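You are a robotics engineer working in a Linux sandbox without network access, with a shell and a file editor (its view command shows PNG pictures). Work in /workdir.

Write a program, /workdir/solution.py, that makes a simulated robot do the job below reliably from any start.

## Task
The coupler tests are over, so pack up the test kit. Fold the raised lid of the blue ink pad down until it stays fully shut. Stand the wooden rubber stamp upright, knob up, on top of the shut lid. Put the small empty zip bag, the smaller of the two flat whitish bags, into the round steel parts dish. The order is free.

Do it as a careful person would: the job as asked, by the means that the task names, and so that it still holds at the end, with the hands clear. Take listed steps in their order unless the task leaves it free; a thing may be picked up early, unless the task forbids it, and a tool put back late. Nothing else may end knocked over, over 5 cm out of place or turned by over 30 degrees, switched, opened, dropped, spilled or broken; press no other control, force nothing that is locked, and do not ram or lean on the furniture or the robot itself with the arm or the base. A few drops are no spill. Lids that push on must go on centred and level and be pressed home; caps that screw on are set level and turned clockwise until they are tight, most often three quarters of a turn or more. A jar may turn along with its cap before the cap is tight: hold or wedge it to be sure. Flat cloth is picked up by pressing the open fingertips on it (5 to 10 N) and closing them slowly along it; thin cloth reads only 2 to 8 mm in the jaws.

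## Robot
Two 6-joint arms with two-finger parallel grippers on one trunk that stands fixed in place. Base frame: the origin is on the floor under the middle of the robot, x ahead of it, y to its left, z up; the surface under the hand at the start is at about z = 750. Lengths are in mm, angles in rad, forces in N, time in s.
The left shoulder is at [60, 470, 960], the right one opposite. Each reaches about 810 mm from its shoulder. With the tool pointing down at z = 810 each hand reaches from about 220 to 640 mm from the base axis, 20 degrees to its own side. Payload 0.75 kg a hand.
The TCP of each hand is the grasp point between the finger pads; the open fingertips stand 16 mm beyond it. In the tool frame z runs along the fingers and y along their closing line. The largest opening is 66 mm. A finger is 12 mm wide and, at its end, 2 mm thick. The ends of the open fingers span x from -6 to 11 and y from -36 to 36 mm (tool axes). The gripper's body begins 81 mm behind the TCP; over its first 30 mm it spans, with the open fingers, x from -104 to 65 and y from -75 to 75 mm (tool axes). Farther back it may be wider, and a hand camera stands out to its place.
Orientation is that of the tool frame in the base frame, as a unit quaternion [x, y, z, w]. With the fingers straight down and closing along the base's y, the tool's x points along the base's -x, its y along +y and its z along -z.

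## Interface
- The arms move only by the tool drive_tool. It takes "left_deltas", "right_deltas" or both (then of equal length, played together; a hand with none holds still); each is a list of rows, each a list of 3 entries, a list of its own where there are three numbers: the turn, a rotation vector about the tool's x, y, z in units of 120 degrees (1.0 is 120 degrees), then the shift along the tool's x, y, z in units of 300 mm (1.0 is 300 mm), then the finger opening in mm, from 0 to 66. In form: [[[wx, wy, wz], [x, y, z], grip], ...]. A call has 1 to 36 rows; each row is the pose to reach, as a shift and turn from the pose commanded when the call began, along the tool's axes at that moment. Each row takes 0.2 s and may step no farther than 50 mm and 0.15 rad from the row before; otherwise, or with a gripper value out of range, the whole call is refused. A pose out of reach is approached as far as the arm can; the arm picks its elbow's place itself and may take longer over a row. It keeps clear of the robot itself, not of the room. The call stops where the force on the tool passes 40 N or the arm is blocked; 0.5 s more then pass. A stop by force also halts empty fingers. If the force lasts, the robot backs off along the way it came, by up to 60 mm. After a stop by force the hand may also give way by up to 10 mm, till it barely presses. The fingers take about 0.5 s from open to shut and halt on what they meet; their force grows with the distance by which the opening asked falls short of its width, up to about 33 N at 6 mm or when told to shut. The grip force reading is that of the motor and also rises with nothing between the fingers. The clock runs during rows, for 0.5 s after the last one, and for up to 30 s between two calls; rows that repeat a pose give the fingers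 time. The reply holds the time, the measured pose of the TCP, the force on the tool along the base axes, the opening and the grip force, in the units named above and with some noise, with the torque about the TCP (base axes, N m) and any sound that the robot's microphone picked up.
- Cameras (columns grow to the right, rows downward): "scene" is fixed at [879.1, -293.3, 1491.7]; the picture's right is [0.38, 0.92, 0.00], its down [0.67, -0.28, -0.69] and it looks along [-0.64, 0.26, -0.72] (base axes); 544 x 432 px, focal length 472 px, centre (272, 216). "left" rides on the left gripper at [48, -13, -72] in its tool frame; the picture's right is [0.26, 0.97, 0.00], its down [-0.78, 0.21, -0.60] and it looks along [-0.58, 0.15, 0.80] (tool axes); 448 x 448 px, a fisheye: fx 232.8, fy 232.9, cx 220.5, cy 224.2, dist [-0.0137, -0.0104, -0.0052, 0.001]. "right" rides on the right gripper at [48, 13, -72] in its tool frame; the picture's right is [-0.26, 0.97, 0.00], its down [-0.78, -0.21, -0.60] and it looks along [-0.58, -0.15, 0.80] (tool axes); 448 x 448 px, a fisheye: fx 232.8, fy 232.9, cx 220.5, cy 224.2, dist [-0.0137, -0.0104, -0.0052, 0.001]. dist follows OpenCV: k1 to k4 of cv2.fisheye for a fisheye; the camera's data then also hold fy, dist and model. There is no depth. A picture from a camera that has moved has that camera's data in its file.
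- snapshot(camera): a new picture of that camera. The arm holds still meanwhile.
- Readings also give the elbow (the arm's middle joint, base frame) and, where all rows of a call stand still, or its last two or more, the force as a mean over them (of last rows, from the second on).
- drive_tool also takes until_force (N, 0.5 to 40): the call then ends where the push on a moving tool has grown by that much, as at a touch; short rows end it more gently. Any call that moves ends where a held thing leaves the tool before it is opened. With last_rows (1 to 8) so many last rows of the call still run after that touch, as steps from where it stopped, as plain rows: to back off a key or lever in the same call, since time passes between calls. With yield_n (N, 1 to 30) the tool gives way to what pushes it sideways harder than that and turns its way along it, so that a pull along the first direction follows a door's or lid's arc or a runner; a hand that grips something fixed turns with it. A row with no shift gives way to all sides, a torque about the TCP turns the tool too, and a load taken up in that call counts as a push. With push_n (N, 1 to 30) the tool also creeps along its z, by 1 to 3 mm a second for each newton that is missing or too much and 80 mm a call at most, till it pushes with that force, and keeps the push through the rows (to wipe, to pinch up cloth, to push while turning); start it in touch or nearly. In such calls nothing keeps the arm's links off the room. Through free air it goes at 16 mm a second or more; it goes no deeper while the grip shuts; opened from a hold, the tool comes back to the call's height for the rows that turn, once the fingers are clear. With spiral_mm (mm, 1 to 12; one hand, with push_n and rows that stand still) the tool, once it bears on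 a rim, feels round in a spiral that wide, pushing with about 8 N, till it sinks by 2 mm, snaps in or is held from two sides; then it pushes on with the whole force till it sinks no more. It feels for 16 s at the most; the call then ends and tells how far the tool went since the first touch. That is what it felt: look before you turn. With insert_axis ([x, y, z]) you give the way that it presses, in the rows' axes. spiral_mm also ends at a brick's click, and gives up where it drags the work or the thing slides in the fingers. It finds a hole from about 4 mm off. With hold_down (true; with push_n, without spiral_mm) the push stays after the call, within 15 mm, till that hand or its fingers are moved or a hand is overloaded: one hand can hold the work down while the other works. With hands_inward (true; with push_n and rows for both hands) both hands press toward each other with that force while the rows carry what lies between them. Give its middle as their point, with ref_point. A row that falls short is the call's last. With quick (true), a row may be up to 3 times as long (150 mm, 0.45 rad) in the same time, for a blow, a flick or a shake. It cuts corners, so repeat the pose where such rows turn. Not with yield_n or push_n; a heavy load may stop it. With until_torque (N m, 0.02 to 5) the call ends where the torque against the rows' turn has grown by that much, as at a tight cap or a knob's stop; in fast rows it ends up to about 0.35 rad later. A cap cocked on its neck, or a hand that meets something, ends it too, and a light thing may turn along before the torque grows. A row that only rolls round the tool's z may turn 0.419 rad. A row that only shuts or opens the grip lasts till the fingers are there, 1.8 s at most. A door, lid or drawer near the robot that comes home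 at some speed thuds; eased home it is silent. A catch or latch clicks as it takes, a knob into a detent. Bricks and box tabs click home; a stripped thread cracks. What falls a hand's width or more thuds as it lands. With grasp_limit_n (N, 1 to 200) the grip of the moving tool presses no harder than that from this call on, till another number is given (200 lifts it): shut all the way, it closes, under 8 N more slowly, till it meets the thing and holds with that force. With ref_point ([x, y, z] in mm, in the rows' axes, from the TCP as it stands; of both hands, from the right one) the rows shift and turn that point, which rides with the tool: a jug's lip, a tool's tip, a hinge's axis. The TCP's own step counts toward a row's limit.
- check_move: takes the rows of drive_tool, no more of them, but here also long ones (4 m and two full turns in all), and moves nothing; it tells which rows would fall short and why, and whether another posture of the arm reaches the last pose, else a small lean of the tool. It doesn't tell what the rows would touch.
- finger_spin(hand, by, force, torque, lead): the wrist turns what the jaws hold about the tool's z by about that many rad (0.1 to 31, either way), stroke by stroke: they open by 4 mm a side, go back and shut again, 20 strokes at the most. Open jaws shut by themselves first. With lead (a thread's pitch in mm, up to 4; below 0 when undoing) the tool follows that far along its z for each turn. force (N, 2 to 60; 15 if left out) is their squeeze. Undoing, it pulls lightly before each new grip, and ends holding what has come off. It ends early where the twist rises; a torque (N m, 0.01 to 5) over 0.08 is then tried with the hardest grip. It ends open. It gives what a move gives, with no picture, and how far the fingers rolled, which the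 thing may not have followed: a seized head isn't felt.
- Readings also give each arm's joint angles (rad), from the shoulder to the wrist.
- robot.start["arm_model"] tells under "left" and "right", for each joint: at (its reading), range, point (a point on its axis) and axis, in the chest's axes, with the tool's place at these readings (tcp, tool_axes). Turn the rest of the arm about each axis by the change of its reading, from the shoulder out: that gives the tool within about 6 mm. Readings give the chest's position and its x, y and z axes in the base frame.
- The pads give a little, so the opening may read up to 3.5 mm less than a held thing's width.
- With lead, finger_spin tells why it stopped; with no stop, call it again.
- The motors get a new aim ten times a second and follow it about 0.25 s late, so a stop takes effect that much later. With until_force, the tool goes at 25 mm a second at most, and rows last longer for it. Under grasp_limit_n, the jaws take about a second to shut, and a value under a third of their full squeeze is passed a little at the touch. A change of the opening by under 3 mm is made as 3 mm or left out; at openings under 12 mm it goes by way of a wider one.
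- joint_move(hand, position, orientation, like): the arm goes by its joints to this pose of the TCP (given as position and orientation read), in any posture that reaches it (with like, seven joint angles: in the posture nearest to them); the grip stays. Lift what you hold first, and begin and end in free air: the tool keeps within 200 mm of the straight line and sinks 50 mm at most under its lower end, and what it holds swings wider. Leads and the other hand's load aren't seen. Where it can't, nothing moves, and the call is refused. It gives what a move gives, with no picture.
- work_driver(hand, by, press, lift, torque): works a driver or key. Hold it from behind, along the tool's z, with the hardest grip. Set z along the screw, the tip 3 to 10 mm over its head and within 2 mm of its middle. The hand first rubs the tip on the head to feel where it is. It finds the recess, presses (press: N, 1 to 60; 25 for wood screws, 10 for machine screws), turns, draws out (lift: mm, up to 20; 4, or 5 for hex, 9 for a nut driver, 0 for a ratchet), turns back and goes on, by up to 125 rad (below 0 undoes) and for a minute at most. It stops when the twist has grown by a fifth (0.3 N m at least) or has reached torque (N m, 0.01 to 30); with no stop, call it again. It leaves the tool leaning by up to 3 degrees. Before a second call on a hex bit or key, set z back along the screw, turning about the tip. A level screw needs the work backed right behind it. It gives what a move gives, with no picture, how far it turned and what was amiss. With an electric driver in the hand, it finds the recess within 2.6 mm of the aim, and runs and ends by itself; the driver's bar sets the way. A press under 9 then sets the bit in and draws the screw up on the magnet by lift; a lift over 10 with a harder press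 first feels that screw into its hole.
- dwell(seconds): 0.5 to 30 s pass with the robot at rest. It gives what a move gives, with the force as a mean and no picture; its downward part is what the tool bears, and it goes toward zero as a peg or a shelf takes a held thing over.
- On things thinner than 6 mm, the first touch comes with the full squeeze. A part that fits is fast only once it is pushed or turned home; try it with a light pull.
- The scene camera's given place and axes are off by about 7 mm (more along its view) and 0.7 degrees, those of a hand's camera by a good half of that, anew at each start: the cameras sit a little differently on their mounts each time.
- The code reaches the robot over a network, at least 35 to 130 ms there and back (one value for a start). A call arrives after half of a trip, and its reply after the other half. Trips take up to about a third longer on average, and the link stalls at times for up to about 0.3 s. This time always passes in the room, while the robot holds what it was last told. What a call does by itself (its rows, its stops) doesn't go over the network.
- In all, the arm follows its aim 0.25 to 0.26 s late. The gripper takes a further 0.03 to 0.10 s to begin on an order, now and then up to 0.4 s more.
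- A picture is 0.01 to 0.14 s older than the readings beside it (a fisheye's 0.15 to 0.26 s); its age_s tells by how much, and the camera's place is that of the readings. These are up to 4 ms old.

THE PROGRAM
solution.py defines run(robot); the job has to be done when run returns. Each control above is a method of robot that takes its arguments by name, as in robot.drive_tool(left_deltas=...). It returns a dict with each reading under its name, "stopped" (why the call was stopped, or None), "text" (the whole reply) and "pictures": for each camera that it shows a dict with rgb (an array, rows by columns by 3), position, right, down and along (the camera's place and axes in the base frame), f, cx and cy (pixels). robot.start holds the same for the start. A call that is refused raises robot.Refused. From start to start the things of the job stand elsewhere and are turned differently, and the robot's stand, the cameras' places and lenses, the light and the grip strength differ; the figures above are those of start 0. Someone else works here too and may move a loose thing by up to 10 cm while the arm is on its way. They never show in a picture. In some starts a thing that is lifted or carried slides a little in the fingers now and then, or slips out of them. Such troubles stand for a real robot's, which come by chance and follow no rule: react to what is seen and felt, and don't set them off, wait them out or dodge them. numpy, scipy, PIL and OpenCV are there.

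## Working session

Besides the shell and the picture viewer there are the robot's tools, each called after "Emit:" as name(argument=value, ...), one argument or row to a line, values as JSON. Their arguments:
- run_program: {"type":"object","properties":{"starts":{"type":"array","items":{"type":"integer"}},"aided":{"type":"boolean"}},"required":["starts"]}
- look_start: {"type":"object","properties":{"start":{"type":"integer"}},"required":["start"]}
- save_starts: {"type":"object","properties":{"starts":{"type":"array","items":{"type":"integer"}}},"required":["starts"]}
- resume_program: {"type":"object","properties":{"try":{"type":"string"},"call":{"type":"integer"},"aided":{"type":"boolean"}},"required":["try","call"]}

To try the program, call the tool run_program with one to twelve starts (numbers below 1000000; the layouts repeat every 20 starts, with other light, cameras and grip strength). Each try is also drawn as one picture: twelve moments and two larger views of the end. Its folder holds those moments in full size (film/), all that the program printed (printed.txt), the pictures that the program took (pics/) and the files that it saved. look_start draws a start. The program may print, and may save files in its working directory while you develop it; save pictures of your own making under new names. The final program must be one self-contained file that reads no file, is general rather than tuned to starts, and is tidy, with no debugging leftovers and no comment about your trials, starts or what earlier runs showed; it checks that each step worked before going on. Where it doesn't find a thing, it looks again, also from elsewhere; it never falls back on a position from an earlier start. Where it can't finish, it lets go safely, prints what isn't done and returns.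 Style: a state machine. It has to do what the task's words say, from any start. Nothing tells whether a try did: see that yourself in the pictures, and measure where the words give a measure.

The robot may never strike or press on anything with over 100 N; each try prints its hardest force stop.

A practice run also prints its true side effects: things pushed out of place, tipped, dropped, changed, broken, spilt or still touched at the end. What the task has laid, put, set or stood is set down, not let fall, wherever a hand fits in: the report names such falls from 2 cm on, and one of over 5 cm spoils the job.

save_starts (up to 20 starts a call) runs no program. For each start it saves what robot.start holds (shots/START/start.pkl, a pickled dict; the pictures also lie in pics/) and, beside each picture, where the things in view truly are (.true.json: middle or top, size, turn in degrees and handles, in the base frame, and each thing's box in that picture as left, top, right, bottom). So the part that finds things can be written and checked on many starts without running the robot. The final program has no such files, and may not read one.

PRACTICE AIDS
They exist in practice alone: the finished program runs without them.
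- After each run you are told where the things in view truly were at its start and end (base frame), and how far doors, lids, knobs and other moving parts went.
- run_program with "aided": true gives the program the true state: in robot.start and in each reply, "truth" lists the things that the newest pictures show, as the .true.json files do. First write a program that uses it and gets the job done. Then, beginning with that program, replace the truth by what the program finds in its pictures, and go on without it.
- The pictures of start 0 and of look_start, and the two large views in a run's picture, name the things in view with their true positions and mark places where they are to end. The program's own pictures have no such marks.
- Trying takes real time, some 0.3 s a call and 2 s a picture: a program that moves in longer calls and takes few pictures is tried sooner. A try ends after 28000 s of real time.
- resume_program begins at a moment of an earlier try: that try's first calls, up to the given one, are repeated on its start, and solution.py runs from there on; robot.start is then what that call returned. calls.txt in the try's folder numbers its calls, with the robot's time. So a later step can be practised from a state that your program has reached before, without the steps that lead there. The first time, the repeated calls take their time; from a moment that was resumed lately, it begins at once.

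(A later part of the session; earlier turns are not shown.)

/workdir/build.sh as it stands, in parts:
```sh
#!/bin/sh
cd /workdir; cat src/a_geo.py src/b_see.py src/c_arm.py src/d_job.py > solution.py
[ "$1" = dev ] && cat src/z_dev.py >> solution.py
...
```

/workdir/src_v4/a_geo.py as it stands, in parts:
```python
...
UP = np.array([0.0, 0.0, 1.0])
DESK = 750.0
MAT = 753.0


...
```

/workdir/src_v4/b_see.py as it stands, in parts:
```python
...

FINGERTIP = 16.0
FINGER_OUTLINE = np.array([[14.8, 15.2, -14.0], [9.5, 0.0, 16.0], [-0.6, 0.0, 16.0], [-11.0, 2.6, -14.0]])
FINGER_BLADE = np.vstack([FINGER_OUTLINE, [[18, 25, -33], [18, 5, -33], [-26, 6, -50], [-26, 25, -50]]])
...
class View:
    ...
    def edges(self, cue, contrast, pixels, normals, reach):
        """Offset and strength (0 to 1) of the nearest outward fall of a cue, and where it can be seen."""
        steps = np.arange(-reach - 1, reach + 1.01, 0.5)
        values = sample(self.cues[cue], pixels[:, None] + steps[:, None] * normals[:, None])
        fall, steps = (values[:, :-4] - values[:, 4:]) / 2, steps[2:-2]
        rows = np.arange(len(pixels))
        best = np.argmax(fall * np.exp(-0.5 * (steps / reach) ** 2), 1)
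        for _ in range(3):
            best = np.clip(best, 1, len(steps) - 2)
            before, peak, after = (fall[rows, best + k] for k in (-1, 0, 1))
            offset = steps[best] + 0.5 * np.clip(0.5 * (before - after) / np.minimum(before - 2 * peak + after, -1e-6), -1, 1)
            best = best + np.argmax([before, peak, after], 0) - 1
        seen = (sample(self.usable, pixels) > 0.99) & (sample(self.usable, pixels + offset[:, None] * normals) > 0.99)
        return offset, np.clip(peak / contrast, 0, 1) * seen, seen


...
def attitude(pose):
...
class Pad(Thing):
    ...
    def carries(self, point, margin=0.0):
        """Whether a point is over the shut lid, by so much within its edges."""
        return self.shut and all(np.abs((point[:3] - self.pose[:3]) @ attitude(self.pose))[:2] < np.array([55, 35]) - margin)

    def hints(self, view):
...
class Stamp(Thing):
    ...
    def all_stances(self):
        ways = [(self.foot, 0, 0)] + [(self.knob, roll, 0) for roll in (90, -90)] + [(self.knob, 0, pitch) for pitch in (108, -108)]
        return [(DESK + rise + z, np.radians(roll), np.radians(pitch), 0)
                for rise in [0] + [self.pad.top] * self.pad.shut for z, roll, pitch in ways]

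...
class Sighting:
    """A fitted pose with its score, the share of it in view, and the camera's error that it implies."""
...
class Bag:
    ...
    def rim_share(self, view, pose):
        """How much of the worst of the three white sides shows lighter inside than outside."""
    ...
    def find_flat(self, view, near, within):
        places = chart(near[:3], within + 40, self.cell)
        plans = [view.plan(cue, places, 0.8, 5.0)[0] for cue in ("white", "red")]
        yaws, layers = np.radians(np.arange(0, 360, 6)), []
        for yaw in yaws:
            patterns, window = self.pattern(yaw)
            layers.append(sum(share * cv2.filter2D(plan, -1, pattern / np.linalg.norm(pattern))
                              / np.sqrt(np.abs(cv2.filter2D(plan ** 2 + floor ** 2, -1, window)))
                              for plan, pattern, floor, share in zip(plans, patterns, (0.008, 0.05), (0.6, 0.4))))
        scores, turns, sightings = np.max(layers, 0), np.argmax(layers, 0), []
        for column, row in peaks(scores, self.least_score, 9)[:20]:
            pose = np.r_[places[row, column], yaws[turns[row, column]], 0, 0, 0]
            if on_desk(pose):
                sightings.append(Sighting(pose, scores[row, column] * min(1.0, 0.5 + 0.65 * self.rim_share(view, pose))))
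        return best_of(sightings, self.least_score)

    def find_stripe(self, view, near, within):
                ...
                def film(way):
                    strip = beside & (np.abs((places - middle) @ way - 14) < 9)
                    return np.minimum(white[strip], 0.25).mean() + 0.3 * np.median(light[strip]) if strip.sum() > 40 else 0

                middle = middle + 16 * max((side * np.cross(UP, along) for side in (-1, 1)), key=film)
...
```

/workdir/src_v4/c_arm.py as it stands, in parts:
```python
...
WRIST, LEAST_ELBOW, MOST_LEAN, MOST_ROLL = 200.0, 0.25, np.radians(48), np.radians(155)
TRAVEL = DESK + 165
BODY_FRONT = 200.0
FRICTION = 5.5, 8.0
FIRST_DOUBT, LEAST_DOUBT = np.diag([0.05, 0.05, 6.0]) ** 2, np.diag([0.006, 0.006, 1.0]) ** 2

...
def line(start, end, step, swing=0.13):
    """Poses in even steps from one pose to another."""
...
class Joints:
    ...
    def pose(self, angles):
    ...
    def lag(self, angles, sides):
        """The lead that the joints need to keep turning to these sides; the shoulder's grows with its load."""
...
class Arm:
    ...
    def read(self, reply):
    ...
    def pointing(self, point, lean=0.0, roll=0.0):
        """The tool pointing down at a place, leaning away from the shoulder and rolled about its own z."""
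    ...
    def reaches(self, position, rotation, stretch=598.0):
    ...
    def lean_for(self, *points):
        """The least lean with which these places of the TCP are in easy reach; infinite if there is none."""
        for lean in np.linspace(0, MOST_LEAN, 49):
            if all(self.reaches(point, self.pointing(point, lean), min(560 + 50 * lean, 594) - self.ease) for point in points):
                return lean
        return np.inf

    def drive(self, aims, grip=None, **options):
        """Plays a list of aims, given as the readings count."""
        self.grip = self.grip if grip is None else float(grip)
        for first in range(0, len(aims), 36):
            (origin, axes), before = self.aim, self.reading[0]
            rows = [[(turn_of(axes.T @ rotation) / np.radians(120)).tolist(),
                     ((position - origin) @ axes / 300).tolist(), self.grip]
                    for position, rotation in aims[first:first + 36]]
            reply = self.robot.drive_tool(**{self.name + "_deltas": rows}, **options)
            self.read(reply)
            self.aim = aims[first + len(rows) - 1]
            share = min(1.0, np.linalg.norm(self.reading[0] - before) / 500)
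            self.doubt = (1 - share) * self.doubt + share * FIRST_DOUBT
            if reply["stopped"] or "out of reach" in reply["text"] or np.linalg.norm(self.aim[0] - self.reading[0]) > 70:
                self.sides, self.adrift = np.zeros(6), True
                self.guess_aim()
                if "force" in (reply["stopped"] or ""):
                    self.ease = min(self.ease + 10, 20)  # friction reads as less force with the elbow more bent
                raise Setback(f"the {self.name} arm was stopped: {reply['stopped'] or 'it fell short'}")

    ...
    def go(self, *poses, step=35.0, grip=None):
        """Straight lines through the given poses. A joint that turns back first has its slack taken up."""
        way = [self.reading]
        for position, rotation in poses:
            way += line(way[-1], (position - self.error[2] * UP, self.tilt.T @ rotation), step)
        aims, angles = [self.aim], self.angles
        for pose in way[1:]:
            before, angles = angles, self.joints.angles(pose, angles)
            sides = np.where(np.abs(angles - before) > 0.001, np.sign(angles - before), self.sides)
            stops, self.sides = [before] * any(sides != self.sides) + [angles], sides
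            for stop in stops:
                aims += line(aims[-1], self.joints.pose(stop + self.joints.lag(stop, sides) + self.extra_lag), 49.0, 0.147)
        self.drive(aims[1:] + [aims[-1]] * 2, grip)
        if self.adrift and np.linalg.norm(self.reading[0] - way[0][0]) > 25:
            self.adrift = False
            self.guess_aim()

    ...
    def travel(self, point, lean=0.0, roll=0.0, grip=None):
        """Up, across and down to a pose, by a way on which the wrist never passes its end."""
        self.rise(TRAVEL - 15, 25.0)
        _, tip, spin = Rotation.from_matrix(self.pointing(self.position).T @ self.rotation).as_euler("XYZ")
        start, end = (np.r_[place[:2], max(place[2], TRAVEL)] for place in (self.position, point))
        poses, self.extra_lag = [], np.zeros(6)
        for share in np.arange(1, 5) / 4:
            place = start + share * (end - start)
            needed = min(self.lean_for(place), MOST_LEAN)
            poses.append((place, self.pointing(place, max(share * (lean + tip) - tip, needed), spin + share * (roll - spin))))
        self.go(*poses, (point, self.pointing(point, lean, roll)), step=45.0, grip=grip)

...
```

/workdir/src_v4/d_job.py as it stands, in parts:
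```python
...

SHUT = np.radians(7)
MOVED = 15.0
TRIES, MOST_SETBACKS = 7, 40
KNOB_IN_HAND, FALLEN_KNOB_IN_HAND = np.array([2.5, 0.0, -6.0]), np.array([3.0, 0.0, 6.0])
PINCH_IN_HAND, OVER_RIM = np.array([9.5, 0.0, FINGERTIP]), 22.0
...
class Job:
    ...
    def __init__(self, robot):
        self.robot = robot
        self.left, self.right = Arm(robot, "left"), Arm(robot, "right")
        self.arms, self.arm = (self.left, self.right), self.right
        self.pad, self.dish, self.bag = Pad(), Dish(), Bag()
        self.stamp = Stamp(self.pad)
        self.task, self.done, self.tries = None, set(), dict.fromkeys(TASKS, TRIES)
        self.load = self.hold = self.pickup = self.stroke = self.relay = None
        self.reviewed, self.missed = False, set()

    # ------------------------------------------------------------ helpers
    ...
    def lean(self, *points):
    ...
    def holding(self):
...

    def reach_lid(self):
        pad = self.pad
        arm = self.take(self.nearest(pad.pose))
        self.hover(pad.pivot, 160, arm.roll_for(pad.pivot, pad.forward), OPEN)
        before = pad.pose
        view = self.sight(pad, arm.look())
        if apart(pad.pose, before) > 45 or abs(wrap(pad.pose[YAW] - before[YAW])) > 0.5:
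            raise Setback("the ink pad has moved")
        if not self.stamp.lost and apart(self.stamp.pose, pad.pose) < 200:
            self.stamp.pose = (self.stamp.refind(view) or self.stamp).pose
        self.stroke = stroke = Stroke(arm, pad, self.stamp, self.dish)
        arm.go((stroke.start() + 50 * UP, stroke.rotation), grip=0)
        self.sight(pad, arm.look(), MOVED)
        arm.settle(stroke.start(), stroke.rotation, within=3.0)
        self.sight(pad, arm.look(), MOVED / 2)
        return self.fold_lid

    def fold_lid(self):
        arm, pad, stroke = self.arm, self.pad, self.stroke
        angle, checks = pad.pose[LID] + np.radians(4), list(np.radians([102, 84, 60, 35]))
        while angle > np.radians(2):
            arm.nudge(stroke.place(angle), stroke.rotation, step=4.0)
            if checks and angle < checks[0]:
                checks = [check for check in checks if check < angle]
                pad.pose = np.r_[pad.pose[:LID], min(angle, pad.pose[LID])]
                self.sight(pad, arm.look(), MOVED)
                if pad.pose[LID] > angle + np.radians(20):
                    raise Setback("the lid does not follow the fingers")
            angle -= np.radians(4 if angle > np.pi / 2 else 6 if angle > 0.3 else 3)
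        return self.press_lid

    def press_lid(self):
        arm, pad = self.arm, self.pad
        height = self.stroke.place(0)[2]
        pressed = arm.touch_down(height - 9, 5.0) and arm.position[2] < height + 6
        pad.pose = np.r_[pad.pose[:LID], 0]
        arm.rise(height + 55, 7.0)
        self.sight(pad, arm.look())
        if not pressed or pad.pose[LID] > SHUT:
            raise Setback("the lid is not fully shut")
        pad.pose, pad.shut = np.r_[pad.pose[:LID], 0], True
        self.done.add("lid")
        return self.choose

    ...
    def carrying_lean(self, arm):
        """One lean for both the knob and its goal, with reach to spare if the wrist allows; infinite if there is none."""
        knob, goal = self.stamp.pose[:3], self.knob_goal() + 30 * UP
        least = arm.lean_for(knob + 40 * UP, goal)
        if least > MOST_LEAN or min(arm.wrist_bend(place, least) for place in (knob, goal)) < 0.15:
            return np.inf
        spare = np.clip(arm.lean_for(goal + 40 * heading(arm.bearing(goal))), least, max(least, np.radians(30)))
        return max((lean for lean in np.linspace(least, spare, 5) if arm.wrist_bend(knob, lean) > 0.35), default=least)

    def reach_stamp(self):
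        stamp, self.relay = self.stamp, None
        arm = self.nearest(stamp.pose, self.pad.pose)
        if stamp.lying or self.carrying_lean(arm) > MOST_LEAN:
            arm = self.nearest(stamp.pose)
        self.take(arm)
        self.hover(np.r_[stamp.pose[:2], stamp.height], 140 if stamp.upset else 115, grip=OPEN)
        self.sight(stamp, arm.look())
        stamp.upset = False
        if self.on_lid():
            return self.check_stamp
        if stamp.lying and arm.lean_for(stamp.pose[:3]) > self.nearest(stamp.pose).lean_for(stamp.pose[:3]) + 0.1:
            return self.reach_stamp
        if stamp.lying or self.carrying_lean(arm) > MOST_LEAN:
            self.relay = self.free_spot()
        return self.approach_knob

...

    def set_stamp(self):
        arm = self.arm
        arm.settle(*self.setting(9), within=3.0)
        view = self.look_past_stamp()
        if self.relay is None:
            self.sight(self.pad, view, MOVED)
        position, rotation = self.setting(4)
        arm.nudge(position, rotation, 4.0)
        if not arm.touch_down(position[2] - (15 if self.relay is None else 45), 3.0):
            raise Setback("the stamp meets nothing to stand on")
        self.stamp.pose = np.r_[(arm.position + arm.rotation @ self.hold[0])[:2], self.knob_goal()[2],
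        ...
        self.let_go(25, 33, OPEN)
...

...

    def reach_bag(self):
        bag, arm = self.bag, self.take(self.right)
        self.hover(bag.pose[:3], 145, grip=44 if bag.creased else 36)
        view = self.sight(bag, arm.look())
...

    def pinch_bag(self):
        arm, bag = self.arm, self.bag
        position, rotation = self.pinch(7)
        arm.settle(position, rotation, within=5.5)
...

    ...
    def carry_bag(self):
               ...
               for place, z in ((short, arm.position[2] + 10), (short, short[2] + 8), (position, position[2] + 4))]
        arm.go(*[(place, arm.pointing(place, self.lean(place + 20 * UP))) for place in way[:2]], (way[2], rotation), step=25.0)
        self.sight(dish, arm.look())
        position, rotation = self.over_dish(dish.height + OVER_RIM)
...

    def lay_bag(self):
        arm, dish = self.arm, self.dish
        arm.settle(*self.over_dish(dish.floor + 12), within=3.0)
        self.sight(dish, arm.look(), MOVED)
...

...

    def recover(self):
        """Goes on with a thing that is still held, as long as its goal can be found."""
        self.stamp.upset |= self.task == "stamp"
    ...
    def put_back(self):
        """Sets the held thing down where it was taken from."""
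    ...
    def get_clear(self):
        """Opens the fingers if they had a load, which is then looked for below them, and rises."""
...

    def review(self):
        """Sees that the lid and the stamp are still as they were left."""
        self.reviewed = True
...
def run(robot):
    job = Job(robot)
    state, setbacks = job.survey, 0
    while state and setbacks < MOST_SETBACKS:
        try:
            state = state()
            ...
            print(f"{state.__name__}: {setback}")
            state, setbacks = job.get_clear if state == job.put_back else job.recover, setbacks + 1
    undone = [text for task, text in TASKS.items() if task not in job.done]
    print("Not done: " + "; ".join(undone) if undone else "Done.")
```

```bash
cd /workdir; cat > /tmp/e7.py <<'E'
def sub(path, *pairs):
    s = open(path).read()
    for a, b in pairs:
        assert s.count(a) == 1, (path, a, s.count(a))
        s = s.replace(a, b)
    open(path, 'w').write(s)

sub('src/a_geo.py',
    ('DESK = 750.0\nMAT = 753.0\n', 'DESK, MAT = 750.0, 753.0  # heights of the desk and of the mat on it\n'))
sub('src/b_see.py',
    ('''            offset = steps[best] + 0.5 * np.clip(0.5 * (before - after) / np.minimum(before - 2 * peak + after, -1e-6), -1, 1)
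''', '''            curve = np.minimum(before - 2 * peak + after, -1e-6)
            offset = steps[best] + 0.5 * np.clip(0.5 * (before - after) / curve, -1, 1)
'''),
    ('''        return self.shut and all(np.abs((point[:3] - self.pose[:3]) @ attitude(self.pose))[:2] < np.array([55, 35]) - margin)
''', '''        if not self.shut:
            return False
        return all(np.abs((point[:3] - self.pose[:3]) @ attitude(self.pose))[:2] < np.array([55, 35]) - margin)
'''),
    ('''        ways = [(self.foot, 0, 0)] + [(self.knob, roll, 0) for roll in (90, -90)] + [(self.knob, 0, pitch) for pitch in (108, -108)]
''', '''        ways = [(self.foot, 0, 0), (self.knob, 90, 0), (self.knob, -90, 0), (self.knob, 0, 108), (self.knob, 0, -108)]
'''),
    ('''                sightings.append(Sighting(pose, scores[row, column] * min(1.0, 0.5 + 0.65 * self.rim_share(view, pose))))
''', '''                rim = min(1.0, 0.5 + 0.65 * self.rim_share(view, pose))
                sightings.append(Sighting(pose, scores[row, column] * rim))
'''),
    ('''                    return np.minimum(white[strip], 0.25).mean() + 0.3 * np.median(light[strip]) if strip.sum() > 40 else 0
''', '''                    if strip.sum() <= 40:
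                        return 0
                    return np.minimum(white[strip], 0.25).mean() + 0.3 * np.median(light[strip])
'''),
    ('FINGERTIP = 16.0\n', 'FINGERTIP = 16.0  # beyond the TCP\n'))
sub('src/c_arm.py',
    ('''            if all(self.reaches(point, self.pointing(point, lean), min(560 + 50 * lean, 594) - self.ease) for point in points):
''', '''            stretch = min(560 + 50 * lean, 594) - self.ease
            if all(self.reaches(point, self.pointing(point, lean), stretch) for point in points):
'''),
    ('''            if reply["stopped"] or "out of reach" in reply["text"] or np.linalg.norm(self.aim[0] - self.reading[0]) > 70:
''', '''            short = "out of reach" in reply["text"] or np.linalg.norm(self.aim[0] - self.reading[0]) > 70
            if reply["stopped"] or short:
'''),
    ('''                aims += line(aims[-1], self.joints.pose(stop + self.joints.lag(stop, sides) + self.extra_lag), 49.0, 0.147)
''', '''                aim = self.joints.pose(stop + self.joints.lag(stop, sides) + self.extra_lag)
                aims += line(aims[-1], aim, 49.0, 0.147)
'''),
    ('''            needed = min(self.lean_for(place), MOST_LEAN)
            poses.append((place, self.pointing(place, max(share * (lean + tip) - tip, needed), spin + share * (roll - spin))))
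''', '''            leaning = max(share * (lean + tip) - tip, min(self.lean_for(place), MOST_LEAN))
            poses.append((place, self.pointing(place, leaning, spin + share * (roll - spin))))
'''),
    ('TRAVEL = DESK + 165\nBODY_FRONT = 200.0\nFRICTION = 5.5, 8.0\n',
     "TRAVEL = DESK + 165  # the height at which an empty hand crosses the desk\n"
     "BODY_FRONT = 200.0  # the robot's own stand ends at this x\n"
     "FRICTION = 5.5, 8.0  # the range of the push that is read while the hand sinks freely\n"))
sub('src/d_job.py',
    ('''"""One lean for both the knob and its goal, with reach to spare if the wrist allows; infinite if there is none."""''',
     '''"""One lean for both the knob and its goal, with reach to spare if the wrist allows; or infinity."""'''),
    ('''        arm.go(*[(place, arm.pointing(place, self.lean(place + 20 * UP))) for place in way[:2]], (way[2], rotation), step=25.0)
''', '''        rotations = [arm.pointing(place, self.lean(place + 20 * UP)) for place in way[:2]] + [rotation]
        arm.go(*zip(way, rotations), step=25.0)
'''),
    ('SHUT = np.radians(7)\nMOVED = 15.0\nTRIES, MOST_SETBACKS = 7, 40\n',
     'SHUT = np.radians(7)  # a pressed lid that is seen under this angle is shut\n'
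     'MOVED = 15.0  # a thing that is seen farther than this from its last place has moved\n'
     'TRIES, MOST_SETBACKS = 7, 40\n'),
    ('''        self.reviewed, self.missed = False, set()
''', '''        self.reviewed, self.missed, self.setbacks = False, set(), 0
'''),
    ('''    def recover(self):
''', '''    def after_setback(self, failed):
        """The state that follows one that has failed."""
        self.setbacks += 1
        if self.setbacks >= MOST_SETBACKS:
            return None if failed == self.give_up else self.give_up
        return self.get_clear if failed == self.put_back else self.recover

    def recover(self):
'''),
    ('''    def review(self):
''', '''    def give_up(self):
        if self.holding() and self.pickup is not None:
            with contextlib.suppress(Setback):
                self.put_back()
        self.get_clear()
        return None

    def review(self):
'''),
    ('''    state, setbacks = job.survey, 0
    while state and setbacks < MOST_SETBACKS:
''', '''    state = job.survey
    while state:
'''),
    ('''            state, setbacks = job.get_clear if state == job.put_back else job.recover, setbacks + 1
''', '''            state = job.after_setback(state)
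'''),
    ('''    def reach_lid(self):
''', '''    def reach_lid(self):
        """Brings the shut fingers down just behind the lid's top edge."""
'''),
    ('''    def fold_lid(self):
''', '''    def fold_lid(self):
        """Walks the lid round its hinge and sees now and then that it follows."""
'''),
    ('''    def press_lid(self):
''', '''    def press_lid(self):
        """Presses the lid home, backs off and sees that it stays shut."""
'''),
    ('''    def reach_stamp(self):
''', '''    def reach_stamp(self):
        """Looks at the stamp from above; if no hand reaches both it and the lid, it goes by way of a relay spot."""
'''),
    ('''    def set_stamp(self):
''', '''    def set_stamp(self):
        """Lowers the stamp until it stands, and only then lets go."""
'''),
    ('''    def reach_bag(self):
''', '''    def reach_bag(self):
        """Comes down over the bag in stages, levelling the fingertips by the pictures on the way."""
'''),
    ('''    def pinch_bag(self):
''', '''    def pinch_bag(self):
        """Presses the open fingertips on the bag and closes them slowly along it."""
'''),
    ('''    def lay_bag(self):
''', '''    def lay_bag(self):
        """Lowers the bag to the floor of the dish and lets go there."""
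'''))
E
python3 /tmp/e7.py && ./build.sh && awk 'length>120{print FNR": "length}' solution.py; tail -75 solution.py; cp -r src src_v5
```

```text
1473 solution.py
        self.setbacks += 1
        if self.setbacks >= MOST_SETBACKS:
            return None if failed == self.give_up else self.give_up
        return self.get_clear if failed == self.put_back else self.recover

    def recover(self):
        """Goes on with a thing that is still held, as long as its goal can be found."""
        self.stamp.upset |= self.task == "stamp"
        if not self.holding() or self.pickup is None:
            return self.get_clear
        goal = self.pad if self.load is self.stamp else self.dish
        if goal.lost:
            self.adopt(goal, goal.search(self.scene()))
        if goal.lost or self.tries[self.task] <= 0:
            return self.put_back
        self.tries[self.task] -= 1
        if self.load is self.bag:
            self.arm.rise(self.dish.height + OVER_RIM + FINGERTIP)
            return self.carry_bag
        return self.carry_stamp

    def put_back(self):
        """Sets the held thing down where it was taken from."""
        arm, (position, rotation) = self.arm, self.pickup
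        height = max(arm.position[2], position[2] + 35)
        arm.rise(height)
        arm.go((np.r_[position[:2], height], rotation), (position + 12 * UP, rotation), step=22.0)
        arm.touch_down(position[2] - 20, 3.0)
        return self.get_clear

    def get_clear(self):
        """Opens the fingers if they had a load, which is then looked for below them, and rises."""
        arm, load = self.arm, self.load
        if load is not None:
            load.pose = np.r_[arm.position[:2], load.height, load.pose[YAW], 0, 0, 0]
            self.let_go(25, 33, 44)
        arm.rise(TRAVEL)
        return self.choose

    def give_up(self):
        if self.holding() and self.pickup is not None:
            with contextlib.suppress(Setback):
                self.put_back()
        self.get_clear()
        return None

    def review(self):
        """Sees that the lid and the stamp are still as they were left."""
        self.reviewed = True
        if "stamp" in self.done:
            self.done.remove("stamp")
            self.take(self.nearest(self.pad.pose))
            self.hover(self.stamp.pose[:3], 90, grip=OPEN)
            self.relay = None
            return self.check_stamp
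        return self.choose

    def finish(self):
        for arm in self.arms:
            self.arm = arm
            arm.park()
        return None


def run(robot):
    job = Job(robot)
    state = job.survey
    while state:
        try:
            state = state()
        except (Setback, robot.Refused, ValueError) as setback:
            print(f"{state.__name__}: {setback}")
            state = job.after_setback(state)
    undone = [text for task, text in TASKS.items() if task not in job.done]
    print("Not done: " + "; ".join(undone) if undone else "Done.")
```

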